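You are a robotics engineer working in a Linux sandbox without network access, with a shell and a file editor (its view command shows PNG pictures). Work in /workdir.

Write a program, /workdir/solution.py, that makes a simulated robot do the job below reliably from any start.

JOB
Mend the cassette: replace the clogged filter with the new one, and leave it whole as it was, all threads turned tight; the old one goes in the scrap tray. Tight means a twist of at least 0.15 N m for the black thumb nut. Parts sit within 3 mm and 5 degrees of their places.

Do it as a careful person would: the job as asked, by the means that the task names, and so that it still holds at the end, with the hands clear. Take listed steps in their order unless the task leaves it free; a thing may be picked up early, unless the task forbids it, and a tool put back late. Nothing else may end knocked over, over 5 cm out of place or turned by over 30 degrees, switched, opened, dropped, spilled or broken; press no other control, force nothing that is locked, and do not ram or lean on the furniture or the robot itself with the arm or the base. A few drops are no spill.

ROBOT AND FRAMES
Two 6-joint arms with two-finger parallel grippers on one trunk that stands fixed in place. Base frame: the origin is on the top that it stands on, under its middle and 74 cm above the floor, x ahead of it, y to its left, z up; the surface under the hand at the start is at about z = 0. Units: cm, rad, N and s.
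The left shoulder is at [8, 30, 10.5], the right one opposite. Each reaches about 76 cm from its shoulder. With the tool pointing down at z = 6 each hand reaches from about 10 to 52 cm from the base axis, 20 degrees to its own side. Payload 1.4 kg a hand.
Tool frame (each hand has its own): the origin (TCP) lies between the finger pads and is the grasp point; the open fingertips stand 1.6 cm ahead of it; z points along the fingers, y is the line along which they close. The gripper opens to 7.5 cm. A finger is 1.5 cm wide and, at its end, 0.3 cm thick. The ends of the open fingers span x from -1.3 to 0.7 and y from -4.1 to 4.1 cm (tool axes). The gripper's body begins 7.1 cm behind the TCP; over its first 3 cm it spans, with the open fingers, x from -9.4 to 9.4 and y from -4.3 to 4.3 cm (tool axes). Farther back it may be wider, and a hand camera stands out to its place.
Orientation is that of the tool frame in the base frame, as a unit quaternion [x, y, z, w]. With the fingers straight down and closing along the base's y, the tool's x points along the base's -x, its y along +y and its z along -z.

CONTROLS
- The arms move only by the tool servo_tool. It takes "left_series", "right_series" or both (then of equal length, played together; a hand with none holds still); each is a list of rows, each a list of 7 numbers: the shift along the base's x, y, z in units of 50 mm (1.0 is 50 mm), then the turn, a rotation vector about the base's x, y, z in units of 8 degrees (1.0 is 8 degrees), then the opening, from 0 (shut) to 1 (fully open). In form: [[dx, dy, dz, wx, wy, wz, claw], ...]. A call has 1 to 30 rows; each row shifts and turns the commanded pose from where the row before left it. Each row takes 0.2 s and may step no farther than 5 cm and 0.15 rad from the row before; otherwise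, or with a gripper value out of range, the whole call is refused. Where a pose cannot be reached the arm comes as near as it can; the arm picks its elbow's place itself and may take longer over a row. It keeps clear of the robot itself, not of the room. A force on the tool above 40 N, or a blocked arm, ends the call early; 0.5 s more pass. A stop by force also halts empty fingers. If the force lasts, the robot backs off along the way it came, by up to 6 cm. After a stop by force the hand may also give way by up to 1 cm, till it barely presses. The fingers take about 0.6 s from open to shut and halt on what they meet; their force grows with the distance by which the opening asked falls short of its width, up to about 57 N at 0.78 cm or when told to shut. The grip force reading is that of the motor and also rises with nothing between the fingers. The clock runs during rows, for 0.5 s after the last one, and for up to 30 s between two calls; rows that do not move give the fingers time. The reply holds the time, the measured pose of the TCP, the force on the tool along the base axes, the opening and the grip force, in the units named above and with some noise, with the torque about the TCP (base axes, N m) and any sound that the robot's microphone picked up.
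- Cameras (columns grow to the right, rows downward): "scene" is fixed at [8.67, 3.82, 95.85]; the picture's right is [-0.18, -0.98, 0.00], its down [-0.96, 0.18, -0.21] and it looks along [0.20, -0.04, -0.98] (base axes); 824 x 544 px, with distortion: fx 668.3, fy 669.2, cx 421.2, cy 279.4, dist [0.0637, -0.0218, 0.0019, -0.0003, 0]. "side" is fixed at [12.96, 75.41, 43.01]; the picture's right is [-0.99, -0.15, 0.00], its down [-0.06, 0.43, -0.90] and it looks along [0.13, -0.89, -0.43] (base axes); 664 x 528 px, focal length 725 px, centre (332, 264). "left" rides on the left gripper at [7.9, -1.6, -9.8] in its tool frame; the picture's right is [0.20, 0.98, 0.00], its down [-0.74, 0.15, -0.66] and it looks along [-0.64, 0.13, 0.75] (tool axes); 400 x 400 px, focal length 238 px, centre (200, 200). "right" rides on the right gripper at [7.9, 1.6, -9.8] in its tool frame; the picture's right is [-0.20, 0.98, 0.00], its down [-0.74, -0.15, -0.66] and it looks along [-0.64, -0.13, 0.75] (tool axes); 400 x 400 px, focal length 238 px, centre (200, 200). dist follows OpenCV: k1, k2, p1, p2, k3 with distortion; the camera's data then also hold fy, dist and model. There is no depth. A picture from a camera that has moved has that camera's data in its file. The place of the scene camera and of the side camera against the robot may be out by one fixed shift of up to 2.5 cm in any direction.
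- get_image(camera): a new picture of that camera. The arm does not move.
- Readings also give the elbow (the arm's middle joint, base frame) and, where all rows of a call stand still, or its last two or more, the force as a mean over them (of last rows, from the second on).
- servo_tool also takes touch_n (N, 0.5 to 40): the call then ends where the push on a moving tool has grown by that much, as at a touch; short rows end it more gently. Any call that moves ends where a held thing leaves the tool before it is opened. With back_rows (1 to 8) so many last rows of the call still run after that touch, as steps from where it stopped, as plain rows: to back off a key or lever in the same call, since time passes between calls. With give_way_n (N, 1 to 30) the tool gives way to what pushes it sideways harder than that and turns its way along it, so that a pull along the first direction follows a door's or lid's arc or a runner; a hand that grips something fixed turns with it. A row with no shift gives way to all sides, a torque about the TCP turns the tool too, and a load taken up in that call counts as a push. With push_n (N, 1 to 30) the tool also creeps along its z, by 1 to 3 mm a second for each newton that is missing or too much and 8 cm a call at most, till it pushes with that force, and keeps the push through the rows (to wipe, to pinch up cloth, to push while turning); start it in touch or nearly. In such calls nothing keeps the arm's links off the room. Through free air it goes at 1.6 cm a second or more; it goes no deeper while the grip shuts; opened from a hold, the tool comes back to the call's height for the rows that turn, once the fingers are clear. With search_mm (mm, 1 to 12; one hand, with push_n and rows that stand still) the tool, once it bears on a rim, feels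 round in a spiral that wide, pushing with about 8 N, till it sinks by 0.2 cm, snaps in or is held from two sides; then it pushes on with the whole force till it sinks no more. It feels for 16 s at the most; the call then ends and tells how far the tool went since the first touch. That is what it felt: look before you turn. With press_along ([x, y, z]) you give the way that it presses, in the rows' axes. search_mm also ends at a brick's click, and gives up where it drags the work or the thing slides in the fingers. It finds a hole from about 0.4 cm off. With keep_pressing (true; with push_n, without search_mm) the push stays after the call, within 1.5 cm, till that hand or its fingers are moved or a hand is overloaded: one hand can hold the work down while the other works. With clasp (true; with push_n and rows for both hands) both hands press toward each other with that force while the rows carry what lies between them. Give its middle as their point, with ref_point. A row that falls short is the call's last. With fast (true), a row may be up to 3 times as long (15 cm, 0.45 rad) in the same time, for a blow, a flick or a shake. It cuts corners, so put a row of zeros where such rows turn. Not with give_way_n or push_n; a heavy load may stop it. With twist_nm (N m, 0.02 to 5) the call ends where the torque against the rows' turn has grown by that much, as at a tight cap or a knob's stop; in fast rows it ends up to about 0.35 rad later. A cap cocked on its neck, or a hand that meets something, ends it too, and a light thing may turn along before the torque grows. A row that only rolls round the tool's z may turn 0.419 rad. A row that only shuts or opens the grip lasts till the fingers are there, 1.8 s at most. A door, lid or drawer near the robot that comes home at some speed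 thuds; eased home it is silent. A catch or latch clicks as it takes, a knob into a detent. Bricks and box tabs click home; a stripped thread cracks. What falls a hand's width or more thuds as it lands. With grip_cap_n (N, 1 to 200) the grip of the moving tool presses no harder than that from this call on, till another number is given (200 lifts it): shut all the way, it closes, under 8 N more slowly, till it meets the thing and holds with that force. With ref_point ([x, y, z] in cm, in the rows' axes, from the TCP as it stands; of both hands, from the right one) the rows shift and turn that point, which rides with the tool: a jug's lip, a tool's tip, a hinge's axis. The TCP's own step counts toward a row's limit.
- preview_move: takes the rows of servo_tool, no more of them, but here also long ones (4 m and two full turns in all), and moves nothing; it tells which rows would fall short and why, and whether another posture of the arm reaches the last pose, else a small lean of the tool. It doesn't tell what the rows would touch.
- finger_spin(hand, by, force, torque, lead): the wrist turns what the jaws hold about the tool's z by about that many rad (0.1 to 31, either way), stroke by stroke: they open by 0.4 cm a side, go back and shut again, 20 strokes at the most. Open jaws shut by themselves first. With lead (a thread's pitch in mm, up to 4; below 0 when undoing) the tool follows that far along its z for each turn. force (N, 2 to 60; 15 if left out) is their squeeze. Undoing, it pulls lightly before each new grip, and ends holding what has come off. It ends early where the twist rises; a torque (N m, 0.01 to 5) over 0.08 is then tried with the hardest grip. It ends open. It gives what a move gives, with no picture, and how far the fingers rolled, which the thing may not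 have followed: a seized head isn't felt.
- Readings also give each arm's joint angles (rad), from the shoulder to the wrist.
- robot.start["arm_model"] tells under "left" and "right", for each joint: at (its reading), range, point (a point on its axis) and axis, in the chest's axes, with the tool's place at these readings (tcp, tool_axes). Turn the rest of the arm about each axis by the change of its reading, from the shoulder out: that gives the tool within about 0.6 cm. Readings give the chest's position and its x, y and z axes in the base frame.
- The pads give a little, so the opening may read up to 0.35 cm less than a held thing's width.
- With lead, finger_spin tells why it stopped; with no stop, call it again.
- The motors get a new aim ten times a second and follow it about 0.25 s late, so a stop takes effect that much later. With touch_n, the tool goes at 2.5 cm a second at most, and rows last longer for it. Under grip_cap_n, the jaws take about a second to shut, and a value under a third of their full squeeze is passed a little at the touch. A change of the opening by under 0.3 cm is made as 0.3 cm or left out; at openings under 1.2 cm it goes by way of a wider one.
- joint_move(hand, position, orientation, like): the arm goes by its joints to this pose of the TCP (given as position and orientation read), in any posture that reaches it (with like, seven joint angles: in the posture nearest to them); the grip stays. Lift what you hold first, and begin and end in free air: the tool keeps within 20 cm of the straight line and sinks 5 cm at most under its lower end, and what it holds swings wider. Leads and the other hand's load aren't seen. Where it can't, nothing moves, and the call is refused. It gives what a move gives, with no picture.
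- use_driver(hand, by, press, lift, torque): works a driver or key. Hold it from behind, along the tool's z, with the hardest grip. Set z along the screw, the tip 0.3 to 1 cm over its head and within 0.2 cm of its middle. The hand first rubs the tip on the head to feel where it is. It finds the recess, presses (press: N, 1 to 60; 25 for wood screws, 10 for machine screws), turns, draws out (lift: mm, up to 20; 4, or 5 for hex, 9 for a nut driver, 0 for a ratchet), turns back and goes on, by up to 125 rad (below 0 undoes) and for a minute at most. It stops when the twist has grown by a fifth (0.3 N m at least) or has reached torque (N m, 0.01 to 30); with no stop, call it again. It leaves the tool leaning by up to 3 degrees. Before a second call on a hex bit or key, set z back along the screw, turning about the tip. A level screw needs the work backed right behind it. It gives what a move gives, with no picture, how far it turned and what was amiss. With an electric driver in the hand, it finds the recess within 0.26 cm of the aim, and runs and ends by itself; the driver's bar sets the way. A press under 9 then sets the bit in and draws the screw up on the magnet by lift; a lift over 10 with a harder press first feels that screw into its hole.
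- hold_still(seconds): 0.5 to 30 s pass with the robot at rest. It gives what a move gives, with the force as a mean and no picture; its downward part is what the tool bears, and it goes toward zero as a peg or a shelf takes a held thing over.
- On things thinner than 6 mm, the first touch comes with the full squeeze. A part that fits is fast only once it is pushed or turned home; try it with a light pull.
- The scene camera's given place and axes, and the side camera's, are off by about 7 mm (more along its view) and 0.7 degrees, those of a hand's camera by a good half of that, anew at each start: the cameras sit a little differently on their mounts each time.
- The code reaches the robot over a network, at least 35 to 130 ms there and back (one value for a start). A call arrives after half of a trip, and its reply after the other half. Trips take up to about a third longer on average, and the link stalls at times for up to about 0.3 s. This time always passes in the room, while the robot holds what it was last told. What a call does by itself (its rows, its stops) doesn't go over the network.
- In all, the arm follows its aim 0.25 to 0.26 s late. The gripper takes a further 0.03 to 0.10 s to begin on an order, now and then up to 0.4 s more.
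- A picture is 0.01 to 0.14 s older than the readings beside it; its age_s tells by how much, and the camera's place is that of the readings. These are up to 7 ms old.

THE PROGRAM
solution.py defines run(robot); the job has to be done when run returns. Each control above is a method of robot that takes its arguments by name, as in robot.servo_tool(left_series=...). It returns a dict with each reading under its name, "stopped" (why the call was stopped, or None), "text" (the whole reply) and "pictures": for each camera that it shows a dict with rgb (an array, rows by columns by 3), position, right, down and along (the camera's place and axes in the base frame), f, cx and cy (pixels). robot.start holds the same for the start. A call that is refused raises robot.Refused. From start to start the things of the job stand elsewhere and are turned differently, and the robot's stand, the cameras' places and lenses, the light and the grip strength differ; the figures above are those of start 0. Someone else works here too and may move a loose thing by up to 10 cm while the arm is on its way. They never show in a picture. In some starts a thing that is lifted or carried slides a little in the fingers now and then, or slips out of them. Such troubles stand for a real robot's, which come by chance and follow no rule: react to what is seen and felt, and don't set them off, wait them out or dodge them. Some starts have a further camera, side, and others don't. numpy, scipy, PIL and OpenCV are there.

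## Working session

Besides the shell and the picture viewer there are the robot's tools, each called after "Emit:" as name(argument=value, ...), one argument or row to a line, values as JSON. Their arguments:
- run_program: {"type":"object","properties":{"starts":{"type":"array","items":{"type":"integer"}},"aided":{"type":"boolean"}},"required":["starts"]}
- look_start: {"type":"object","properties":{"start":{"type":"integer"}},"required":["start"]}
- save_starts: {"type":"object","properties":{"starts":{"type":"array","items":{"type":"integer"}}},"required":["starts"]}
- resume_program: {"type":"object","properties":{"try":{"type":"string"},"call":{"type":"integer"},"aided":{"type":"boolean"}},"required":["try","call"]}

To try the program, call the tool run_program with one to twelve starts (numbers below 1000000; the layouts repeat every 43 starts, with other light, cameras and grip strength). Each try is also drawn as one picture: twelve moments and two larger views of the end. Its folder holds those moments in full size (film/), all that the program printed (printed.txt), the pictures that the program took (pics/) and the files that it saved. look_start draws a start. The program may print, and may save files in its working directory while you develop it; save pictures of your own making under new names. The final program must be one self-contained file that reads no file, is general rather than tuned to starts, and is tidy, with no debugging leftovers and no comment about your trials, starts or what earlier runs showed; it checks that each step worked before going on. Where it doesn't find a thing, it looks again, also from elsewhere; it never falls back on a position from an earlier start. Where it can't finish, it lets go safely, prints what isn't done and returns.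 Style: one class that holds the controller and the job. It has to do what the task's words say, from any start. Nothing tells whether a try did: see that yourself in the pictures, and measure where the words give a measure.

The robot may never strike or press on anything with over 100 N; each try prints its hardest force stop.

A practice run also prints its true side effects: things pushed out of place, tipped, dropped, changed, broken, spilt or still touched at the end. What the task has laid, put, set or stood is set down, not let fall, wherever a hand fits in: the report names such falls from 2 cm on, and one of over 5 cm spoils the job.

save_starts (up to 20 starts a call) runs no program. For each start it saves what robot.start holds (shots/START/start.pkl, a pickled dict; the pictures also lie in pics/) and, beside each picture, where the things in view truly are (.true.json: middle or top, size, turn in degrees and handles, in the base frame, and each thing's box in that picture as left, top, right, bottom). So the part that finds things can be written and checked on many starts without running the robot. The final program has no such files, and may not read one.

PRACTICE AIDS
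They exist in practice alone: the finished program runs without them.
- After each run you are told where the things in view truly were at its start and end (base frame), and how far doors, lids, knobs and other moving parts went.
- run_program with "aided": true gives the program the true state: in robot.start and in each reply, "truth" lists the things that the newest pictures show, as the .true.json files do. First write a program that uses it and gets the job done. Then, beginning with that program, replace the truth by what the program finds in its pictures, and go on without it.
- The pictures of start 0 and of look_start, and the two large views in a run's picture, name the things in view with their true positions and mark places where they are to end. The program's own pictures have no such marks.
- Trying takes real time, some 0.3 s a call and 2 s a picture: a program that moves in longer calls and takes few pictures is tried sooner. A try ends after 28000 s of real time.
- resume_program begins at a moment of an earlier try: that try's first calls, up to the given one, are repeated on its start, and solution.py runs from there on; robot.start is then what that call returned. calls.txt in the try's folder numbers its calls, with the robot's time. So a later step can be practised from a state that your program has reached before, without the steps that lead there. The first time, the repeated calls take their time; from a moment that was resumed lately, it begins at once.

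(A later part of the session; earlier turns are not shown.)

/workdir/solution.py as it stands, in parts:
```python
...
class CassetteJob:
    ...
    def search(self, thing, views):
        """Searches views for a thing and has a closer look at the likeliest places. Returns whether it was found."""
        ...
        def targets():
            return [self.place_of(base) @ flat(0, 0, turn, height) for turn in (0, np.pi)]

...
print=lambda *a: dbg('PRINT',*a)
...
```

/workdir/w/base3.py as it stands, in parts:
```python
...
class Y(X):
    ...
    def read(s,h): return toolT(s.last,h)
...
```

```bash
cd /workdir/runs; n=$(grep -n " over t" 054*/dbg.txt | cut -d: -f1); tail -n +$n 054*/dbg.txt | grep -v "  grasp [0-9]\|learn" | cut -c1-190
```

```text
 over t 128.90 [21.54 -3.18  8.93] tilt [ 0.05 -0.12] head -125.6 F [-3.1 11.2 -4.1] T [-0.08 -0.07  0.06] gap 7.49 0.10
grasp left [21.5  -3.21  1.6  53.91] 5.60 20 @ 65 128.90
trouble something is in the way of the left hand
 blocked t 135.90 [21.47 -3.26  5.5 ] tilt [ 1.64 -1.12] head -126.0 F [-5.7  3.3 18. ] T [-0.27 -0.49 -0.02] gap 6.77 0.20
 after t 144.00 [21.61 -3.29  8.63] tilt [ 1.66 -0.66] head -125.8 F [ 1.8 -1.6 -1.9] T [-0.05  0.08 -0.06] gap 7.45 0.10
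 rest t 149.40 [24.99 38.03 12.01] tilt [-0.59  0.35] head -0.3 F [-5.4 -3.  -3. ] T [ 0.06 -0.06 -0.02] gap 7.45 0.10
[25. 38. 12.]
take new filter .. @ 76 149.40
 recognise view new filter -> 0.04
 grasp left [ 33.77  17.79   2.   177.86] 5 20 1.50 @ 79 153.70
  settle left [ 33.77  17.79   3.5  177.86] 0.20 -> 0.12
  descend left [ 33.77  17.79   2.   177.86] 0.40 -> -0.08
  settle left [ 33.77  17.79   2.   177.86] 0.15 -> 0.11
park new filter @ 88 168.40
 parking_place new filter .. .. 1.20 .. -> [34.   18.    0.   -2.38]
 take new filter .. .. @ 88 168.40
 set_down left [34.   18.    0.   -2.38] @ 90 171.20
  settle left [ 34.01  18.01   5.36 177.55] 0.25 -> 0.18
  descend left [ 34.01  18.01   2.01 177.55] 0.40 -> 0.07
    truth [('new f', 34.3, 18.1, 0.8, 177.0, 0), ('clogg', 24.3, -5.2, 1.9, -126.0, 0), ('filte', 59.5, 12.0, 13.3, -89.0, 0)]
  t 190.10 [25.03 37.95 12.09] tilt [-0.1   0.04] head 0.2 F [-2.1 -2.5 -4. ] T [ 0.03 -0.08  0.1 ] gap 7.49 0.10
  t 190.10 [ 25.02 -38.01  11.94] tilt [ 0.01 -0.06] head 0.1 F [-1.2 -0.1  0.1] T [0.02 0.04 0.03] gap 7.49 0.00
take new filter .. @ 100 190.10
 recognise view new filter -> 0.12
 grasp left [ 33.96  18.05   2.   177.47] 5 20 1.50 @ 103 194.50
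  settle left [ 33.96  18.05   3.5  177.47] 0.20 -> 0.20
  descend left [ 33.96  18.05   2.   177.47] 0.40 -> 0.00
  settle left [ 33.96  18.05   2.   177.47] 0.15 -> 0.10
PRINT Trying again: forced.
PRINT Trying again: forced.
   !! 114 216.90 {'stopped': "stopped in row 20 (left hand): the force on the tool changed by as much as was asked; the commanded pose now lies on the row's line, as far along as the tool go
  t 223.80 [25.07 38.   11.74] tilt [-0.24 -0.1 ] head -0.3 F [ 0.4 -0.8 -2.5] T [ 0.03 -0.07  0.09] gap 7.49 0.10
  t 223.80 [ 25.03 -38.05  11.94] tilt [ 0.05 -0.08] head 0.0 F [-0.8 -0.2  0.3] T [ 0.    0.01 -0.01] gap 7.49 0.00
locate left new filter @ 119 223.80
 recognise view new filter -> None
 recognise view new filter -> None
 recognise view new filter -> None
    truth [('new f', 28.9, 38.2, 2.8, 179.0, 0), ('clogg', 24.3, -5.2, 1.9, -126.0, 0), ('filte', 59.5, 12.0, 13.3, -89.0, 0)]
ALL DONE
```

```bash
cd /workdir/v; cat [0-9]*.py > ../solution.py; cd ..; python3 - <<'EOF'
import ast,re,collections
s=open('solution.py').read();t=ast.parse(s)
names=collections.Counter(re.findall(r'[A-Za-z_]\w*',s))
for n in ast.walk(t):
    if isinstance(n,ast.FunctionDef) and names[n.name]<2: print('unused def',n.name)
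    if isinstance(n,ast.FunctionDef):
        st={x.id for x in ast.walk(n) if isinstance(x,ast.Name) and isinstance(x.ctx,ast.Store)}|{a.arg for a in n.args.args}
        ld={x.id for x in ast.walk(n) if isinstance(x,ast.Name) and isinstance(x.ctx,ast.Load)}
        u=st-ld-{'_','self'}
        if u: print(n.name,'unused',u)
for n in t.body:
    if isinstance(n,ast.Assign):
        for x in ast.walk(n.targets[0]):
            if isinstance(x,ast.Name) and names[x.id]<2: print('unused const',x.id)
print(len(s.splitlines()),max(map(len,s.splitlines())))
print([l for l in s.splitlines() if re.search(r'truth|open\(|dbg|pickle|start \d|trial',l)])
EOF
cp solution.py /workdir/final_v1.py
```

```text
unused def __init__
1706 120
[]
```

Emit:
run_program(
  starts=[172,173,174,175,176,177,178,179,180,181,182,183],
)

```text
start 172: the program ran to its end; ended at 1513 s after 744 calls; force stops 0; side effects: none; picture: runs/055_start172/film.png
truly, at the start (base frame, cm): cassette frame middle [27.4, 0.0, 2.8], turned -112.0 degrees; carbon pad middle [27.4, 0.0, 0.7], turned -112.0 degrees; new filter middle [32.1, 24.4, 0.8], turned -151.0 degrees; dust screen middle [27.4, 0.0, 3.1], turned -112.0 degrees; grille middle [27.4, 0.0, 3.9], turned -112.0 degrees; black thumb nut middle [31.2, 9.3, 5.0], turned -112.0 degrees; black thumb nut middle [23.5, -9.2, 5.0], turned -112.0 degrees; clogged filter middle [27.4, 0.0, 1.9], turned -112.0 degrees; scrap tray top [33.5, -22.3, 0.4], turned -94.0 degrees; scrap tray middle [33.5, -22.3, 1.4], turned -94.0 degrees; battery lid middle [33.7, 44.2, 1.7], turned -90.0 degrees; parts board middle [27.9, 49.2, 0.8], turned -90.0 degrees; filter cassette leaflet middle [60.8, 6.0, 13.3], turned -92.0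 degrees; key mat middle [21.1, 54.4, 1.2], turned -90.0 degrees; remote control leaflet middle [53.3, 66.0, 13.3], turned -90.0 degrees
truly, at the end (base frame, cm): cassette frame middle [27.2, 0.1, 2.8], turned -112.0 degrees; carbon pad middle [27.2, 0.1, 0.7], turned -112.0 degrees; new filter middle [27.2, 0.1, 1.9], turned 68.0 degrees; dust screen middle [27.2, 0.1, 3.1], turned -112.0 degrees; grille middle [27.2, 0.1, 3.9], turned -112.0 degrees; black thumb nut middle [31.0, 9.4, 5.0], turned 144.0 degrees; black thumb nut middle [23.5, -9.2, 5.0], turned 123.0 degrees; clogged filter middle [33.4, -22.3, 1.2], turned 176.0 degrees; scrap tray top [33.5, -22.3, 0.4], turned -94.0 degrees; black battery middle [26.9, 42.0, 1.5], turned -90.0 degrees; infrared window middle [20.3, 44.2, 1.4], turned -87.0 degrees; black battery middle [26.9, 46.4, 1.5], turned -90.0 degrees; parts board middle [27.9, 49.2, 0.8], turned -90.0 degrees; scrap tray middle [33.5, -22.3, 1.4], turned -94.0 degrees; circuit board middle [30.9, 54.3, 2.1], turned -92.0 degrees; remote control leaflet middle [53.3, 66.0, 13.3], turned -90.0 degrees
Done: find the cassette, the new filter and the tray.
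Done: bring the cassette between the hands.
Done: take off the left nut.
Done: take off the right nut.
Done: take off the grille.
Trying again: the screen slipped out of the left hand.
Done: take off the screen.
Done: put the clogged filter in the scrap tray.
Done: put in the new filter.
Done: put in the screen.
Done: put in the grille.
Done: tighten the left nut.
Done: tighten the right nut.
Done: put the cassette back in its place.

start 173: the program ran to its end; ended at 1637 s after 810 calls; force stops 0; side effects: none; picture: runs/055_start173/film.png
truly, at the start (base frame, cm): cassette frame middle [36.0, 4.9, 2.8], turned -161.0 degrees; carbon pad middle [36.0, 4.9, 0.7], turned -161.0 degrees; new filter middle [29.4, 18.8, 0.8], turned -21.0 degrees; dust screen middle [36.0, 4.9, 3.1], turned -161.0 degrees; grille middle [36.0, 4.9, 3.9], turned -161.0 degrees; black thumb nut middle [45.4, 8.1, 5.0], turned -161.0 degrees; black thumb nut middle [26.5, 1.6, 5.0], turned -161.0 degrees; clogged filter middle [36.0, 4.9, 1.9], turned -161.0 degrees; scrap tray top [32.8, -24.4, 0.4], turned -28.0 degrees; battery lid middle [38.7, 34.2, 1.7], turned -90.0 degrees; black battery middle [31.9, 32.0, 1.5], turned -90.0 degrees; scrap tray middle [32.8, -24.4, 1.4], turned -28.0 degrees; black battery middle [31.9, 36.4, 1.5], turned -90.0 degrees; parts board middle [32.9, 39.2, 0.8], turned -90.0 degrees; circuit board middle [35.9, 44.3, 2.1], turned -92.0 degrees; key mat middle [26.1, 44.4, 1.2], turned -90.0 degrees
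truly, at the end (base frame, cm): cassette frame middle [35.9, 5.0, 2.8], turned -162.0 degrees; carbon pad middle [36.0, 5.0, 0.7], turned -162.0 degrees; new filter middle [35.9, 4.9, 1.9], turned -162.0 degrees; dust screen middle [36.0, 5.0, 3.1], turned -162.0 degrees; grille middle [35.9, 5.0, 3.9], turned -162.0 degrees; black thumb nut middle [45.4, 8.1, 5.0], turned 108.0 degrees; black thumb nut middle [26.5, 1.8, 5.0], turned 90.0 degrees; clogged filter middle [32.8, -24.5, 1.2], turned -118.0 degrees; scrap tray top [32.8, -24.5, 0.4], turned -28.0 degrees; infrared window middle [25.3, 34.2, 1.4], turned -87.0 degrees; black battery middle [31.9, 32.0, 1.5], turned -90.0 degrees; parts board middle [32.9, 39.2, 0.8], turned -90.0 degrees; circuit board middle [35.9, 44.3, 2.1], turned -92.0 degrees; battery lid middle [38.7, 34.2, 1.7], turned -90.0 degrees; scrap tray middle [32.8, -24.5, 1.4], turned -28.0 degrees; front shell middle [32.4, 68.3, 2.2], turned -89.0 degrees
Done: find the cassette, the new filter and the tray.
Done: bring the cassette between the hands.
Done: take off the left nut.
Done: take off the right nut.
Done: take off the grille.
Done: take off the screen.
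Done: put the clogged filter in the scrap tray.
Trying again: the new filter did not go home.
Done: put in the new filter.
Done: put in the screen.
Trying again: the grille slipped out of the right hand.
Trying again: the right hand did not get its grip.
Done: put in the grille.
Done: tighten the left nut.
Done: tighten the right nut.
Done: put the cassette back in its place.

start 174: the program ran to its end; ended at 1389 s after 683 calls; force stops 0; side effects: none; picture: runs/055_start174/film.png
truly, at the start (base frame, cm): cassette frame middle [22.7, -4.9, 2.8], turned -82.0 degrees; carbon pad middle [22.7, -4.9, 0.7], turned -82.0 degrees; new filter middle [40.8, 18.0, 0.8], turned -45.0 degrees; dust screen middle [22.7, -4.9, 3.1], turned -82.0 degrees; grille middle [22.7, -4.9, 3.9], turned -82.0 degrees; black thumb nut middle [21.3, 5.0, 5.0], turned -82.0 degrees; black thumb nut middle [24.1, -14.8, 5.0], turned -82.0 degrees; scrap tray top [26.6, -28.1, 0.4], turned -109.0 degrees; battery lid middle [38.7, 39.2, 1.7], turned -90.0 degrees; black battery middle [31.9, 37.0, 1.5], turned -90.0 degrees; black battery middle [31.9, 41.4, 1.5], turned -90.0 degrees; scrap tray middle [26.6, -28.1, 1.4], turned -109.0 degrees; parts board middle [32.9, 44.2, 0.8], turned -90.0 degrees; circuit board middle [35.9, 49.3, 2.1], turned -92.0 degrees; filter cassette leaflet middle [64.0, 1.9, 13.3], turned -97.0 degrees; remote control leaflet middle [58.3, 61.0, 13.3], turned -90.0 degrees
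truly, at the end (base frame, cm): cassette frame middle [22.2, -5.2, 2.8], turned -89.0 degrees; carbon pad middle [22.2, -5.3, 0.7], turned -89.0 degrees; new filter middle [22.2, -5.2, 1.9], turned -89.0 degrees; dust screen middle [22.3, -5.2, 3.1], turned -89.0 degrees; grille middle [22.2, -5.2, 3.9], turned -89.0 degrees; black thumb nut middle [22.1, 4.8, 5.0], turned 173.0 degrees; black thumb nut middle [22.4, -15.2, 5.0], turned 123.0 degrees; clogged filter middle [26.6, -28.1, 1.2], turned 161.0 degrees; scrap tray top [26.6, -28.1, 0.4], turned -109.0 degrees; black battery middle [31.9, 37.0, 1.5], turned -90.0 degrees; scrap tray middle [26.6, -28.1, 1.4], turned -109.0 degrees; key mat middle [26.1, 49.4, 1.2], turned -90.0 degrees; parts board middle [32.9, 44.2, 0.8], turned -90.0 degrees; battery lid middle [38.7, 39.2, 1.7], turned -90.0 degrees; front shell middle [32.4, 73.3, 2.2], turned -89.0 degrees; remote control leaflet middle [58.3, 61.0, 13.3], turned -90.0 degrees
Done: find the cassette, the new filter and the tray.
Done: bring the cassette between the hands.
Done: take off the left nut.
Done: take off the right nut.
Done: take off the grille.
Done: take off the screen.
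Done: put the clogged filter in the scrap tray.
Done: put in the new filter.
Done: put in the screen.
Done: put in the grille.
Done: tighten the left nut.
Done: tighten the right nut.
Done: put the cassette back in its place.

start 175: the program ran to its end; ended at 1644 s after 802 calls; force stops 0; side effects: none; picture: runs/055_start175/film.png
truly, at the start (base frame, cm): cassette frame middle [26.8, -4.4, 2.8], turned -156.0 degrees; carbon pad middle [26.8, -4.4, 0.7], turned -156.0 degrees; new filter middle [27.4, 19.7, 0.8], turned -53.0 degrees; dust screen middle [26.8, -4.4, 3.1], turned -156.0 degrees; grille middle [26.8, -4.4, 3.9], turned -156.0 degrees; black thumb nut middle [35.9, -0.3, 5.0], turned -156.0 degrees; black thumb nut middle [17.7, -8.6, 5.0], turned -156.0 degrees; clogged filter middle [26.8, -4.4, 1.9], turned -156.0 degrees; battery lid middle [38.7, 39.2, 1.7], turned -90.0 degrees; black battery middle [31.9, 37.0, 1.5], turned -90.0 degrees; black battery middle [31.9, 41.4, 1.5], turned -90.0 degrees; scrap tray middle [25.2, -25.1, 1.4], turned -56.0 degrees; parts board middle [32.9, 44.2, 0.8], turned -90.0 degrees; infrared window middle [25.3, 39.2, 1.4], turned -87.0 degrees; circuit board middle [35.9, 49.3, 2.1], turned -92.0 degrees; key mat middle [26.1, 49.4, 1.2], turned -90.0 degrees
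truly, at the end (base frame, cm): cassette frame middle [26.8, -4.2, 2.8], turned -156.0 degrees; carbon pad middle [26.9, -4.2, 0.7], turned -156.0 degrees; new filter middle [26.8, -4.2, 1.9], turned -156.0 degrees; dust screen middle [26.8, -4.2, 3.1], turned -156.0 degrees; grille middle [26.8, -4.2, 3.9], turned -156.0 degrees; black thumb nut middle [36.0, -0.1, 5.0], turned -161.0 degrees; black thumb nut middle [17.7, -8.2, 5.0], turned 68.0 degrees; clogged filter middle [25.3, -25.0, 1.2], turned -147.0 degrees; scrap tray top [25.2, -25.1, 0.4], turned -56.0 degrees; infrared window middle [25.3, 39.2, 1.4], turned -87.0 degrees; black battery middle [31.9, 37.0, 1.5], turned -90.0 degrees; black battery middle [31.9, 41.4, 1.5], turned -90.0 degrees; parts board middle [32.9, 44.2, 0.8], turned -90.0 degrees; key mat middle [26.1, 49.4, 1.2], turned -90.0 degrees; battery lid middle [38.7, 39.2, 1.7], turned -90.0 degrees; scrap tray middle [25.2, -25.1, 1.4], turned -56.0 degrees
Done: find the cassette, the new filter and the tray.
Done: bring the cassette between the hands.
Done: take off the left nut.
Done: take off the right nut.
Trying again: the grille slipped out of the right hand.
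Done: take off the grille.
Trying again: the screen slipped out of the left hand.
Trying again: the screen slipped out of the left hand.
Done: take off the screen.
Done: put the clogged filter in the scrap tray.
Done: put in the new filter.
Done: put in the screen.
Done: put in the grille.
Done: tighten the left nut.
Done: tighten the right nut.
Done: put the cassette back in its place.

start 176: the program ran to its end; ended at 1661 s after 786 calls; force stops 0; side effects: none; picture: runs/055_start176/film.png
truly, at the start (base frame, cm): cassette frame middle [35.0, 2.2, 2.8], turned -126.0 degrees; carbon pad middle [35.0, 2.2, 0.7], turned -126.0 degrees; new filter middle [14.9, 7.2, 0.8], turned -150.0 degrees; dust screen middle [35.0, 2.2, 3.1], turned -126.0 degrees; grille middle [35.0, 2.2, 3.9], turned -126.0 degrees; black thumb nut middle [40.9, 10.2, 5.0], turned -126.0 degrees; black thumb nut middle [29.0, -5.9, 5.0], turned -126.0 degrees; clogged filter middle [35.0, 2.2, 1.9], turned -126.0 degrees; battery lid middle [33.7, 39.2, 1.7], turned -90.0 degrees; black battery middle [26.9, 37.0, 1.5], turned -90.0 degrees; scrap tray middle [24.7, -27.8, 1.4], turned -87.0 degrees; black battery middle [26.9, 41.4, 1.5], turned -90.0 degrees; parts board middle [27.9, 44.2, 0.8], turned -90.0 degrees; circuit board middle [30.9, 49.3, 2.1], turned -92.0 degrees; infrared window middle [20.3, 39.2, 1.4], turned -87.0 degrees; filter cassette leaflet middle [58.6, -6.0, 13.3], turned -87.0 degrees
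truly, at the end (base frame, cm): cassette frame middle [34.7, 2.4, 2.8], turned -127.0 degrees; carbon pad middle [34.7, 2.4, 0.7], turned -127.0 degrees; new filter middle [34.8, 2.4, 1.9], turned -127.0 degrees; dust screen middle [34.8, 2.4, 3.1], turned -127.0 degrees; grille middle [34.7, 2.3, 3.9], turned -127.0 degrees; black thumb nut middle [40.8, 10.4, 5.0], turned 108.0 degrees; black thumb nut middle [28.7, -5.5, 5.0], turned 32.0 degrees; clogged filter middle [24.6, -27.8, 1.2], turned -177.0 degrees; scrap tray top [24.7, -27.8, 0.4], turned -87.0 degrees; black battery middle [26.9, 37.0, 1.5], turned -90.0 degrees; black battery middle [26.9, 41.4, 1.5], turned -90.0 degrees; infrared window middle [20.3, 39.2, 1.4], turned -87.0 degrees; battery lid middle [33.7, 39.2, 1.7], turned -90.0 degrees; parts board middle [27.9, 44.2, 0.8], turned -90.0 degrees; scrap tray middle [24.7, -27.8, 1.4], turned -87.0 degrees
Done: find the cassette, the new filter and the tray.
Done: bring the cassette between the hands.
Done: take off the left nut.
Done: take off the right nut.
Done: take off the grille.
Done: take off the screen.
Done: put the clogged filter in the scrap tray.
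Done: put in the new filter.
Trying again: the screen did not go home.
Trying again: the screen was not where it had been.
Trying again: the screen slipped out of the right hand.
Done: put in the screen.
Done: put in the grille.
Done: tighten the left nut.
Done: tighten the right nut.
Done: put the cassette back in its place.

start 177: the program ran to its end; ended at 1414 s after 704 calls; force stops 0; side effects: none; picture: runs/055_start177/film.png
truly, at the start (base frame, cm): cassette frame middle [18.9, -1.2, 2.8], turned -51.0 degrees; carbon pad middle [18.9, -1.2, 0.7], turned -51.0 degrees; new filter middle [20.4, 20.5, 0.8], turned -151.0 degrees; dust screen middle [18.9, -1.2, 3.1], turned -51.0 degrees; grille middle [18.9, -1.2, 3.9], turned -51.0 degrees; black thumb nut middle [12.6, 6.6, 5.0], turned -51.0 degrees; black thumb nut middle [25.2, -9.0, 5.0], turned -51.0 degrees; clogged filter middle [18.9, -1.2, 1.9], turned -51.0 degrees; scrap tray top [38.5, 5.1, 0.4], turned -8.0 degrees; battery lid middle [38.7, 39.2, 1.7], turned -90.0 degrees; black battery middle [31.9, 37.0, 1.5], turned -90.0 degrees; black battery middle [31.9, 41.4, 1.5], turned -90.0 degrees; parts board middle [32.9, 44.2, 0.8], turned -90.0 degrees; infrared window middle [25.3, 39.2, 1.4], turned -87.0 degrees; circuit board middle [35.9, 49.3, 2.1], turned -92.0 degrees; key mat middle [26.1, 49.4, 1.2], turned -90.0 degrees
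truly, at the end (base frame, cm): cassette frame middle [19.1, -1.3, 2.8], turned -51.0 degrees; carbon pad middle [19.0, -1.2, 0.7], turned -51.0 degrees; new filter middle [19.0, -1.3, 1.9], turned 129.0 degrees; dust screen middle [19.1, -1.2, 3.1], turned -51.0 degrees; grille middle [19.1, -1.3, 3.9], turned -52.0 degrees; black thumb nut middle [12.8, 6.5, 5.0], turned -110.0 degrees; black thumb nut middle [25.3, -9.1, 5.0], turned -115.0 degrees; clogged filter middle [38.4, 5.0, 1.2], turned -97.0 degrees; scrap tray top [38.5, 5.1, 0.4], turned -8.0 degrees; infrared window middle [25.3, 39.2, 1.4], turned -87.0 degrees; black battery middle [31.9, 37.0, 1.5], turned -90.0 degrees; black battery middle [31.9, 41.4, 1.5], turned -90.0 degrees; parts board middle [32.9, 44.2, 0.8], turned -90.0 degrees; key mat middle [26.1, 49.4, 1.2], turned -90.0 degrees; battery lid middle [38.7, 39.2, 1.7], turned -90.0 degrees; circuit board middle [35.9, 49.3, 2.1], turned -92.0 degrees
Done: find the cassette, the new filter and the tray.
Done: bring the cassette between the hands.
Done: take off the left nut.
Done: take off the right nut.
Done: take off the grille.
Done: take off the screen.
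Done: put the clogged filter in the scrap tray.
Done: put in the new filter.
Done: put in the screen.
Done: put in the grille.
Done: tighten the left nut.
Done: tighten the right nut.
Done: put the cassette back in its place.

start 178: the program ran to its end; ended at 1449 s after 713 calls; force stops 0; side effects: none; picture: runs/055_start178/film.png
truly, at the start (base frame, cm): cassette frame middle [38.9, 3.1, 2.8], turned -76.0 degrees; carbon pad middle [38.9, 3.1, 0.7], turned -76.0 degrees; new filter middle [20.1, 20.8, 0.8], turned -12.0 degrees; dust screen middle [38.9, 3.1, 3.1], turned -76.0 degrees; grille middle [38.9, 3.1, 3.9], turned -76.0 degrees; black thumb nut middle [36.5, 12.8, 5.0], turned -76.0 degrees; black thumb nut middle [41.3, -6.6, 5.0], turned -76.0 degrees; clogged filter middle [38.9, 3.1, 1.9], turned -76.0 degrees; scrap tray top [27.6, -25.8, 0.4], turned -97.0 degrees; battery lid middle [38.7, 39.2, 1.7], turned -90.0 degrees; black battery middle [31.9, 37.0, 1.5], turned -90.0 degrees; scrap tray middle [27.6, -25.8, 1.4], turned -97.0 degrees; black battery middle [31.9, 41.4, 1.5], turned -90.0 degrees; parts board middle [32.9, 44.2, 0.8], turned -90.0 degrees; circuit board middle [35.9, 49.3, 2.1], turned -92.0 degrees; key mat middle [26.1, 49.4, 1.2], turned -90.0 degrees
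truly, at the end (base frame, cm): cassette frame middle [38.7, 3.0, 2.8], turned -77.0 degrees; carbon pad middle [38.6, 3.0, 0.7], turned -77.0 degrees; new filter middle [38.6, 3.0, 1.9], turned -77.0 degrees; dust screen middle [38.7, 3.1, 3.1], turned -77.0 degrees; grille middle [38.7, 3.1, 3.9], turned -77.0 degrees; black thumb nut middle [36.4, 12.8, 5.0], turned -177.0 degrees; black thumb nut middle [40.9, -6.7, 5.0], turned 150.0 degrees; clogged filter middle [27.5, -25.8, 1.2], turned 173.0 degrees; scrap tray top [27.6, -25.8, 0.4], turned -97.0 degrees; infrared window middle [25.3, 39.2, 1.4], turned -87.0 degrees; black battery middle [31.9, 37.0, 1.5], turned -90.0 degrees; black battery middle [31.9, 41.4, 1.5], turned -90.0 degrees; parts board middle [32.9, 44.2, 0.8], turned -90.0 degrees; battery lid middle [38.7, 39.2, 1.7], turned -90.0 degrees; scrap tray middle [27.6, -25.8, 1.4], turned -97.0 degrees; front shell middle [32.4, 73.3, 2.2], turned -89.0 degrees
Done: find the cassette, the new filter and the tray.
Done: bring the cassette between the hands.
Done: take off the left nut.
Done: take off the right nut.
Done: take off the grille.
Done: take off the screen.
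Done: put the clogged filter in the scrap tray.
Done: put in the new filter.
Done: put in the screen.
Done: put in the grille.
Done: tighten the left nut.
Done: tighten the right nut.
Done: put the cassette back in its place.

start 179: the program ran to its end; ended at 1642 s after 773 calls; force stops 0; side effects: none; picture: runs/055_start179/film.png
truly, at the start (base frame, cm): cassette frame middle [41.6, -1.2, 2.8], turned -117.0 degrees; carbon pad middle [41.6, -1.2, 0.7], turned -117.0 degrees; new filter middle [20.1, -1.0, 0.8], turned 172.0 degrees; dust screen middle [41.6, -1.2, 3.1], turned -117.0 degrees; grille middle [41.6, -1.2, 3.9], turned -117.0 degrees; black thumb nut middle [46.1, 7.7, 5.0], turned -117.0 degrees; black thumb nut middle [37.1, -10.2, 5.0], turned -117.0 degrees; clogged filter middle [41.6, -1.2, 1.9], turned -117.0 degrees; scrap tray top [36.2, -29.6, 0.4], turned -129.0 degrees; battery lid middle [38.7, 29.2, 1.7], turned -90.0 degrees; scrap tray middle [36.2, -29.6, 1.4], turned -129.0 degrees; black battery middle [31.9, 31.4, 1.5], turned -90.0 degrees; black battery middle [31.9, 27.0, 1.5], turned -90.0 degrees; parts board middle [32.9, 34.2, 0.8], turned -90.0 degrees; circuit board middle [35.9, 39.3, 2.1], turned -92.0 degrees; infrared window middle [25.3, 29.2, 1.4], turned -87.0 degrees
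truly, at the end (base frame, cm): cassette frame middle [41.1, -1.0, 2.8], turned -116.0 degrees; carbon pad middle [41.1, -1.0, 0.7], turned -116.0 degrees; new filter middle [41.1, -1.0, 1.9], turned 64.0 degrees; dust screen middle [41.1, -1.0, 3.1], turned -117.0 degrees; grille middle [41.2, -1.1, 3.9], turned -116.0 degrees; black thumb nut middle [45.5, 7.9, 5.0], turned -172.0 degrees; black thumb nut middle [36.7, -10.0, 5.0], turned -176.0 degrees; clogged filter middle [36.5, -29.8, 1.2], turned 142.0 degrees; scrap tray top [36.2, -29.6, 0.4], turned -129.0 degrees; key mat middle [26.1, 39.4, 1.2], turned -90.0 degrees; infrared window middle [25.3, 29.2, 1.4], turned -87.0 degrees; black battery middle [31.9, 31.4, 1.5], turned -90.0 degrees; parts board middle [32.9, 34.2, 0.8], turned -90.0 degrees; circuit board middle [35.9, 39.3, 2.1], turned -92.0 degrees; scrap tray middle [36.2, -29.6, 1.4], turned -129.0 degrees; black battery middle [31.9, 27.0, 1.5], turned -90.0 degrees
Done: find the cassette, the new filter and the tray.
Done: bring the cassette between the hands.
Done: take off the left nut.
Done: take off the right nut.
Done: take off the grille.
Done: take off the screen.
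Done: put the clogged filter in the scrap tray.
Done: put in the new filter.
Done: put in the screen.
Done: put in the grille.
Done: tighten the left nut.
Done: tighten the right nut.
Done: put the cassette back in its place.

start 180: the program ran to its end; ended at 1541 s after 753 calls; force stops 0; side effects: none; picture: runs/055_start180/film.png
truly, at the start (base frame, cm): cassette frame middle [39.7, 3.9, 2.8], turned -109.0 degrees; carbon pad middle [39.7, 3.9, 0.7], turned -109.0 degrees; new filter middle [20.7, -6.4, 0.8], turned -13.0 degrees; dust screen middle [39.7, 3.9, 3.1], turned -109.0 degrees; grille middle [39.7, 3.9, 3.9], turned -109.0 degrees; black thumb nut middle [42.9, 13.3, 5.0], turned -109.0 degrees; black thumb nut middle [36.5, -5.6, 5.0], turned -109.0 degrees; clogged filter middle [39.7, 3.9, 1.9], turned -109.0 degrees; scrap tray top [33.1, -25.4, 0.4], turned -81.0 degrees; scrap tray middle [33.1, -25.4, 1.4], turned -81.0 degrees; battery lid middle [38.7, 39.2, 1.7], turned -90.0 degrees; black battery middle [31.9, 37.0, 1.5], turned -90.0 degrees; black battery middle [31.9, 41.4, 1.5], turned -90.0 degrees; parts board middle [32.9, 44.2, 0.8], turned -90.0 degrees; circuit board middle [35.9, 49.3, 2.1], turned -92.0 degrees; filter cassette leaflet middle [62.1, 0.6, 13.3], turned -83.0 degrees
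truly, at the end (base frame, cm): cassette frame middle [39.4, 3.7, 2.8], turned -109.0 degrees; carbon pad middle [39.4, 3.7, 0.7], turned -109.0 degrees; new filter middle [39.4, 3.7, 1.9], turned -109.0 degrees; dust screen middle [39.4, 3.8, 3.1], turned -110.0 degrees; grille middle [39.4, 3.8, 3.9], turned -109.0 degrees; black thumb nut middle [42.7, 13.2, 5.0], turned -144.0 degrees; black thumb nut middle [36.1, -5.7, 5.0], turned 91.0 degrees; clogged filter middle [33.1, -25.3, 1.2], turned -171.0 degrees; scrap tray top [33.1, -25.4, 0.4], turned -81.0 degrees; parts board middle [32.9, 44.2, 0.8], turned -90.0 degrees; battery lid middle [38.7, 39.2, 1.7], turned -90.0 degrees; scrap tray middle [33.1, -25.4, 1.4], turned -81.0 degrees; remote control leaflet middle [58.3, 61.0, 13.3], turned -90.0 degrees
Done: find the cassette, the new filter and the tray.
Done: bring the cassette between the hands.
Done: take off the left nut.
Done: take off the right nut.
Done: take off the grille.
Trying again: the screen slipped out of the left hand.
Done: take off the screen.
Done: put the clogged filter in the scrap tray.
Done: put in the new filter.
Done: put in the screen.
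Trying again: the grille slipped out of the left hand.
Done: put in the grille.
Done: tighten the left nut.
Done: tighten the right nut.
Done: put the cassette back in its place.

start 181: the program ran to its end; ended at 1537 s after 840 calls; force stops 0; side effects: none; picture: runs/055_start181/film.png
truly, at the start (base frame, cm): cassette frame middle [23.7, -1.2, 2.8], turned -132.0 degrees; carbon pad middle [23.7, -1.2, 0.7], turned -132.0 degrees; new filter middle [28.9, 18.7, 0.8], turned -24.0 degrees; dust screen middle [23.7, -1.2, 3.1], turned -132.0 degrees; grille middle [23.7, -1.2, 3.9], turned -132.0 degrees; black thumb nut middle [30.4, 6.3, 5.0], turned -132.0 degrees; black thumb nut middle [17.1, -8.7, 5.0], turned -132.0 degrees; clogged filter middle [23.7, -1.2, 1.9], turned -132.0 degrees; scrap tray top [24.2, -27.1, 0.4], turned -72.0 degrees; battery lid middle [33.7, 39.2, 1.7], turned -90.0 degrees; black battery middle [26.9, 37.0, 1.5], turned -90.0 degrees; scrap tray middle [24.2, -27.1, 1.4], turned -72.0 degrees; black battery middle [26.9, 41.4, 1.5], turned -90.0 degrees; parts board middle [27.9, 44.2, 0.8], turned -90.0 degrees; circuit board middle [30.9, 49.3, 2.1], turned -92.0 degrees; infrared window middle [20.3, 39.2, 1.4], turned -87.0 degrees
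truly, at the end (base frame, cm): cassette frame middle [23.7, -1.2, 2.8], turned -132.0 degrees; carbon pad middle [23.7, -1.2, 0.7], turned -132.0 degrees; new filter middle [23.7, -1.2, 1.9], turned -132.0 degrees; dust screen middle [23.7, -1.2, 3.1], turned -132.0 degrees; grille middle [23.7, -1.3, 3.9], turned -132.0 degrees; black thumb nut middle [30.4, 6.2, 5.0], turned 95.0 degrees; black thumb nut middle [17.0, -8.7, 5.0], turned 120.0 degrees; clogged filter middle [24.0, -27.0, 1.2], turned -162.0 degrees; scrap tray top [24.2, -27.1, 0.4], turned -72.0 degrees; black battery middle [26.9, 37.0, 1.5], turned -90.0 degrees; black battery middle [26.9, 41.4, 1.5], turned -90.0 degrees; infrared window middle [20.3, 39.2, 1.4], turned -87.0 degrees; battery lid middle [33.7, 39.2, 1.7], turned -90.0 degrees; parts board middle [27.9, 44.2, 0.8], turned -90.0 degrees; scrap tray middle [24.2, -27.1, 1.4], turned -72.0 degrees; key mat middle [21.1, 49.4, 1.2], turned -90.0 degrees
Done: find the cassette, the new filter and the tray.
Done: bring the cassette between the hands.
Done: take off the left nut.
Done: take off the right nut.
Done: take off the grille.
Done: take off the screen.
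Done: put the clogged filter in the scrap tray.
Done: put in the new filter.
Done: put in the screen.
Done: put in the grille.
Done: tighten the left nut.
Done: tighten the right nut.
Done: put the cassette back in its place.

start 182: the program ran to its end; ended at 1543 s after 765 calls; force stops 0; side effects: none; picture: runs/055_start182/film.png
truly, at the start (base frame, cm): cassette frame middle [32.7, -0.1, 2.8], turned -62.0 degrees; carbon pad middle [32.7, -0.1, 0.7], turned -62.0 degrees; new filter middle [18.4, 7.3, 0.8], turned -98.0 degrees; dust screen middle [32.7, -0.1, 3.1], turned -62.0 degrees; grille middle [32.7, -0.1, 3.9], turned -62.0 degrees; black thumb nut middle [28.0, 8.7, 5.0], turned -62.0 degrees; black thumb nut middle [37.3, -9.0, 5.0], turned -62.0 degrees; clogged filter middle [32.7, -0.1, 1.9], turned -62.0 degrees; scrap tray top [30.0, -18.7, 0.4], turned -89.0 degrees; scrap tray middle [30.0, -18.7, 1.4], turned -89.0 degrees; battery lid middle [33.7, 44.2, 1.7], turned -90.0 degrees; black battery middle [26.9, 42.0, 1.5], turned -90.0 degrees; filter cassette leaflet middle [56.1, 14.6, 13.3], turned -89.0 degrees; black battery middle [26.9, 46.4, 1.5], turned -90.0 degrees; parts board middle [27.9, 49.2, 0.8], turned -90.0 degrees; infrared window middle [20.3, 44.2, 1.4], turned -87.0 degrees
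truly, at the end (base frame, cm): cassette frame middle [32.0, -0.4, 2.8], turned -63.0 degrees; carbon pad middle [32.0, -0.4, 0.7], turned -63.0 degrees; new filter middle [32.0, -0.4, 1.9], turned -63.0 degrees; dust screen middle [32.0, -0.4, 3.1], turned -63.0 degrees; grille middle [32.0, -0.4, 3.9], turned -63.0 degrees; black thumb nut middle [27.4, 8.5, 5.0], turned -172.0 degrees; black thumb nut middle [36.5, -9.3, 5.0], turned 107.0 degrees; clogged filter middle [29.9, -18.6, 1.2], turned -179.0 degrees; scrap tray top [30.0, -18.7, 0.4], turned -89.0 degrees; black battery middle [26.9, 42.0, 1.5], turned -90.0 degrees; black battery middle [26.9, 46.4, 1.5], turned -90.0 degrees; infrared window middle [20.3, 44.2, 1.4], turned -87.0 degrees; battery lid middle [33.7, 44.2, 1.7], turned -90.0 degrees; parts board middle [27.9, 49.2, 0.8], turned -90.0 degrees; circuit board middle [30.9, 54.3, 2.1], turned -92.0 degrees; key mat middle [21.1, 54.4, 1.2], turned -90.0 degrees
Done: find the cassette, the new filter and the tray.
Done: bring the cassette between the hands.
Done: take off the left nut.
Done: take off the right nut.
Done: take off the grille.
Done: take off the screen.
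Done: put the clogged filter in the scrap tray.
Done: put in the new filter.
Done: put in the screen.
Done: put in the grille.
Done: tighten the left nut.
Done: tighten the right nut.
Done: put the cassette back in its place.

start 183: the program ran to its end; ended at 1439 s after 707 calls; force stops 0; side effects: none; picture: runs/055_start183/film.png
truly, at the start (base frame, cm): cassette frame middle [23.8, -1.3, 2.8], turned -77.0 degrees; carbon pad middle [23.8, -1.3, 0.7], turned -77.0 degrees; new filter middle [31.4, 19.2, 0.8], turned 2.0 degrees; dust screen middle [23.8, -1.3, 3.1], turned -77.0 degrees; grille middle [23.8, -1.3, 3.9], turned -77.0 degrees; black thumb nut middle [21.6, 8.4, 5.0], turned -77.0 degrees; black thumb nut middle [25.9, -11.1, 5.0], turned -77.0 degrees; scrap tray top [28.2, -27.5, 0.4], turned -91.0 degrees; battery lid middle [38.7, 39.2, 1.7], turned -90.0 degrees; black battery middle [31.9, 37.0, 1.5], turned -90.0 degrees; scrap tray middle [28.2, -27.5, 1.4], turned -91.0 degrees; black battery middle [31.9, 41.4, 1.5], turned -90.0 degrees; parts board middle [32.9, 44.2, 0.8], turned -90.0 degrees; circuit board middle [35.9, 49.3, 2.1], turned -92.0 degrees; filter cassette leaflet middle [56.5, 8.2, 13.3], turned -95.0 degrees; remote control leaflet middle [58.3, 61.0, 13.3], turned -90.0 degrees
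truly, at the end (base frame, cm): cassette frame middle [23.7, -1.7, 2.8], turned -82.0 degrees; carbon pad middle [23.7, -1.8, 0.7], turned -81.0 degrees; new filter middle [23.7, -1.7, 1.9], turned -81.0 degrees; dust screen middle [23.7, -1.8, 3.1], turned -82.0 degrees; grille middle [23.7, -1.8, 3.9], turned -82.0 degrees; black thumb nut middle [22.2, 8.2, 5.0], turned -135.0 degrees; black thumb nut middle [25.1, -11.6, 5.0], turned 174.0 degrees; clogged filter middle [28.3, -27.6, 1.2], turned 179.0 degrees; scrap tray top [28.2, -27.6, 0.4], turned -91.0 degrees; infrared window middle [25.3, 39.2, 1.4], turned -87.0 degrees; black battery middle [31.9, 37.0, 1.5], turned -90.0 degrees; black battery middle [31.9, 41.4, 1.5], turned -90.0 degrees; parts board middle [32.9, 44.2, 0.8], turned -90.0 degrees; key mat middle [26.1, 49.4, 1.2], turned -90.0 degrees; scrap tray middle [28.2, -27.6, 1.4], turned -91.0 degrees; battery lid middle [38.7, 39.2, 1.7], turned -90.0 degrees
Done: find the cassette, the new filter and the tray.
Done: bring the cassette between the hands.
Done: take off the left nut.
Done: take off the right nut.
Done: take off the grille.
Done: take off the screen.
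Done: put the clogged filter in the scrap tray.
Done: put in the new filter.
Done: put in the screen.
Trying again: the grille slipped out of the right hand.
Done: put in the grille.
Done: tighten the left nut.
Done: tighten the right nut.
Done: put the cassette back in its place.
```

```bash
cd /workdir/runs; ls 055_start176 | head -20; tail -32 055_start176/calls.txt | cut -c1-160 | head -14; ls 055_start176/film; grep -h " T \[" 052_start11[5-9]/dbg.txt | awk '{print}' | sed 's/.* T \[/[/' | tr -d '[]' | awk '{printf "%s ",$3} END{print ""}' | fold -w 200 | head -12
```

```text
calls.txt
film
film.png
pics
printed.txt
solution.py
755 1602.2 s servo_tool
756 1603.1 s servo_tool
757 1604.4 s servo_tool
758 1606.2 s servo_tool
759 1607.5 s servo_tool
760 1608.9 s servo_tool
761 1610.0 s servo_tool
762 1611.9 s servo_tool
763 1613.1 s servo_tool
764 1614.4 s servo_tool
765 1618.9 s servo_tool
766 1621.4 s servo_tool
767 1621.6 s get_image
768 1622.8 s servo_tool
00_0s.png
01_61s.png
02_98s.png
03_163s.png
04_272s.png
05_382s.png
06_588s.png
07_767s.png
08_946s.png
09_1167s.png
10_1364s.png
11_1661s.png
0.13 0.14 0.3 0.4 0.45 0.51 0.48 0.14 0.12 0.29 0.26 0.4 0.38 0.41 0.47 0.49 0.13 0.11 0.42 0.37 0.52 0.4 0.48 0.56 0.07 0.37 0.35 0.34 0.35 0.43 0.52 0.46 0.12 0.12 0.2 0.33 0.24 0.37 0.43 0.48 0.49 
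0.05 0.15 0.3 0.45 0.41 0.4 0.52 0.55 0.12 0.34 0.47 0.42 0.45 0.42 0.36 0.3 0.42 0.54 0.54 0.1 0.33 0.36 0.42 0.47 0.5 0.12 0.14 0.27 0.35 0.36 0.41 0.46 0.45 0.58 0.09 0.17 0.32 0.33 0.37 0.43 0.43 
0.5 0.49 
```

View /workdir/runs/055_start176/film.png

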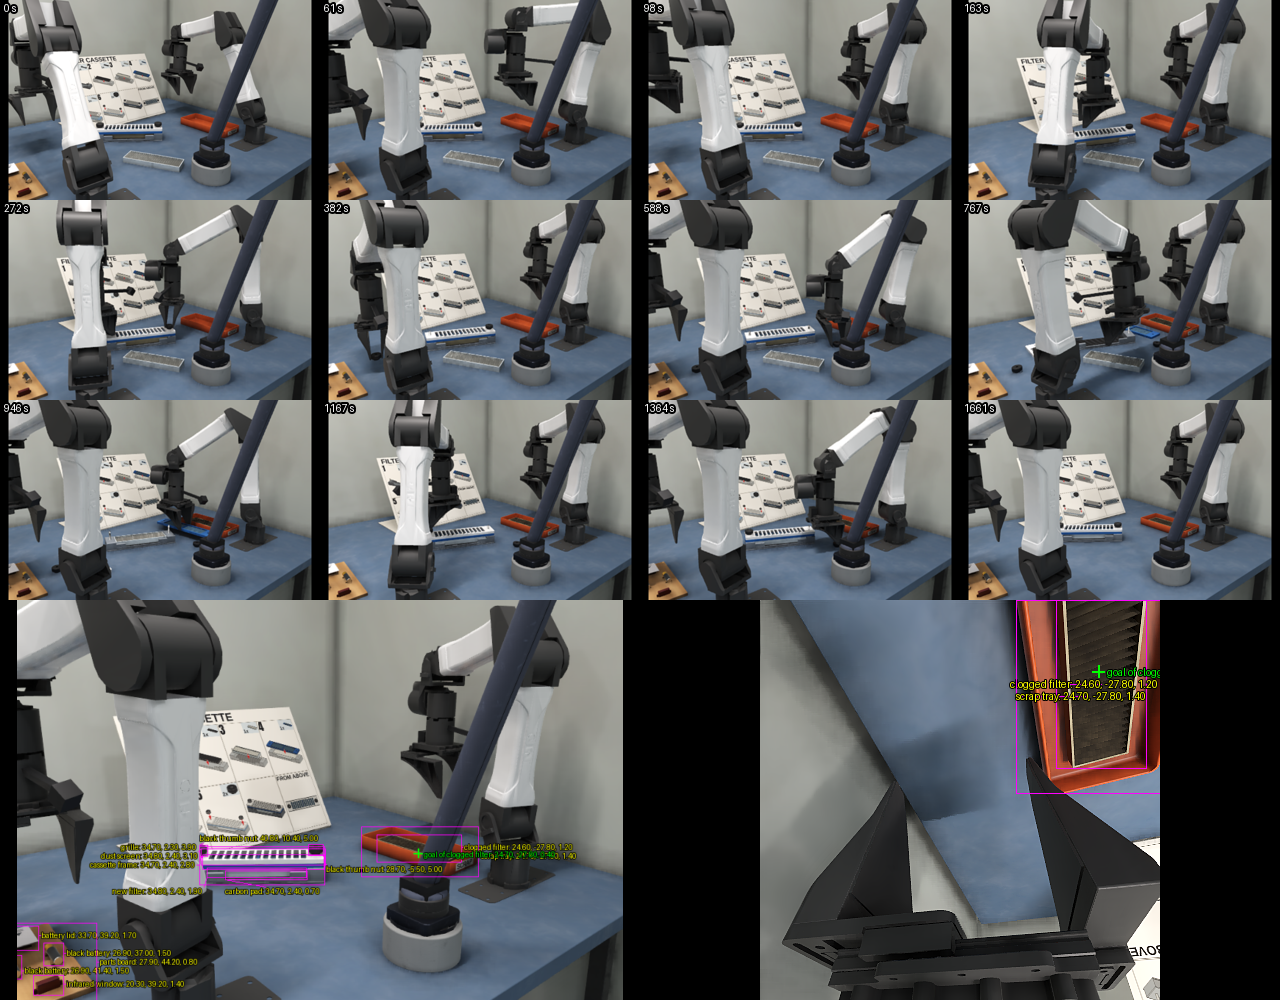

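```bash
cd /workdir/runs; grep -c "did not go" 045*/dbg.txt 049*/dbg.txt 052*/dbg.txt 053*/dbg.txt | grep -v ":0"; for s in 173 176; do ls 055_start$s/pics | grep -c png; done; ls 055_start173/pics | sed -n '9,14p'; cat 055_start173/pics/$(ls 055_start173/pics | grep json | sed -n 60p); grep -c . 055_start173/calls.txt
```

```text
049_start107/dbg.txt:1
136
131
004_left.json
004_left.png
006_left.json
006_left.png
009_left.json
009_left.png
{"position": [24.03, -8.18, 18.88], "right": [-0.8516, 0.5242, -0.0021], "down": [0.3971, 0.6476, 0.6504], "along": [0.3423, 0.553, -0.7596], "f": 237.7, "cx": 200.0, "cy": 200.0, "age_s": 0.11}810
```

```bash
cd /workdir/runs; grep get_image 055_start173/calls.txt | awk '$2>740 && $2<960 {printf "%s:%s ",$1,$2}'; echo; grep get_image 055_start176/calls.txt | awk '$2>860 && $2<1080 {printf "%s:%s ",$1,$2}'; echo; ls 055_start173/pics | grep png | tr '\n' ' ' | cut -c900-1400; echo; ls 055_start176/pics | grep png | tr '\n' ' ' | cut -c900-1500;  grep -B22 "did not go" 049_start107/dbg.txt | cut -c1-140
```

```text
369:747.5 371:754.3 373:761.0 375:767.8 379:776.1 382:780.2 392:795.9 402:813.1 405:817.6 408:823.8 411:829.2 413:836.0 415:839.6 423:853.9 433:872.0 437:879.2 441:889.5 443:895.3 446:900.7 448:905.5 455:914.9 465:932.7 469:944.6 
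407:869.7 409:874.7 411:881.6 413:888.6 415:895.5 418:901.7 420:906.5 430:922.7 433:926.0 449:955.3 451:962.0 454:967.8 464:987.2 466:990.4 469:999.7 471:1004.9 479:1022.0 481:1027.2 489:1042.4 499:1060.5 501:1063.8 503:1066.9 506:1074.8 
_left.png 407_left.png 409_left.png 412_left.png 419_left.png 421_left.png 424_left.png 426_left.png 430_left.png 433_left.png 443_left.png 454_left.png 457_left.png 460_left.png 463_left.png 465_left.png 467_left.png 476_right.png 486_right.png 490_right.png 494_right.png 497_right.png 500_right.png 502_right.png 509_right.png 519_right.png 524_left.png 532_right.png 534_right.png 536_right.png 539_right.png 552_right.png 565_right.png 567_right.png 569_right.png 571_right.png 573_right.png 575_

ht.png 403_left.png 412_left.png 415_left.png 417_left.png 420_left.png 423_left.png 425_left.png 434_right.png 445_right.png 447_right.png 451_right.png 453_right.png 458_right.png 460_right.png 462_right.png 464_right.png 466_right.png 470_right.png 472_right.png 482_right.png 485_right.png 502_right.png 504_right.png 507_right.png 517_right.png 519_right.png 523_right.png 525_right.png 533_right.png 535_right.png 543_left.png 554_left.png 556_left.png 558_left.png 561_left.png 564_left.png 566_left.png 573_left.png 584_left.png 586_left.png 588_left.png 590_left.png 595_left.png 597_left.png
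      grasp 81 [ 0.02 -0.    0.01  0.08 -1.73 -0.09]
   sunk left [23.34 10.26  4.29 87.58] 0.25 -> False
      grasp 82 [ 0.04  0.    0.01 -0.12 -0.41 -0.1 ]
   sunk left [23.34 10.26  4.29 87.58] 0.25 -> True
  descend left [23.35 10.36  3.05 87.94] -> 0.90
     grasp 83 [ 0.26  0.01  0.11  0.1  -6.32 -0.4 ]
  sunk left [23.35 10.36  3.05 87.94] 0.50 -> False
  stir left [23.35 10.36  3.05 87.94] 0.50 @ 454 910.00
      grasp 84 [ 0.01 -0.01  0.07 -0.15 -0.14  0.02]
   sunk left [23.35 10.36  3.05 87.94] 0.50 -> False
      grasp 85 [ 0.01 -0.    0.09  0.08  0.02 -0.09]
   sunk left [23.35 10.36  3.05 87.94] 0.50 -> False
      grasp 86 [0.02 0.   0.06 0.11 0.21 0.01]
   sunk left [23.35 10.36  3.05 87.94] 0.50 -> False
 park new filter @ 461 933.10
  parking_place new filter .. .. 1.20 .. -> [ 27.    31.     0.   159.33]
  take new filter .. .. @ 461 933.10
    grasp 87 [ 0.   -0.01 -0.02 -0.19 -0.06 -0.05]
  set_down left [ 27.    31.     0.   159.33] @ 464 939.30
     grasp 88 [ 0.   -0.01 -0.01 -0.1  -0.05  0.11]
   settle left [ 27.02  31.02   4.94 159.79] 0.25 -> 0.11
   descend left [ 27.02  31.02   1.59 159.79] 0.40 -> 0.17
PRINT Trying again: the new filter did not go home.
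```

```bash
cd /workdir/runs; python3 - <<'EOF'
import cv2,numpy as np,glob
def row(r,ids):
    o=[]
    for i in ids:
        f=glob.glob(f'{r}/pics/{i}_*.png')[0];im=cv2.resize(cv2.imread(f),(300,300));cv2.putText(im,str(i),(5,18),0,.6,(0,255,255),2);o.append(im)
    return np.hstack(o)
cv2.imwrite('/tmp/o.png',np.vstack([row('055_start173',[407,409,412,419,421]),row('055_start173',[424,426,430,433,443]),row('055_start176',[447,451,453,458,460]),row('055_start176',[462,464,466,470,472])]))
EOF
```

```text
(no output)
```

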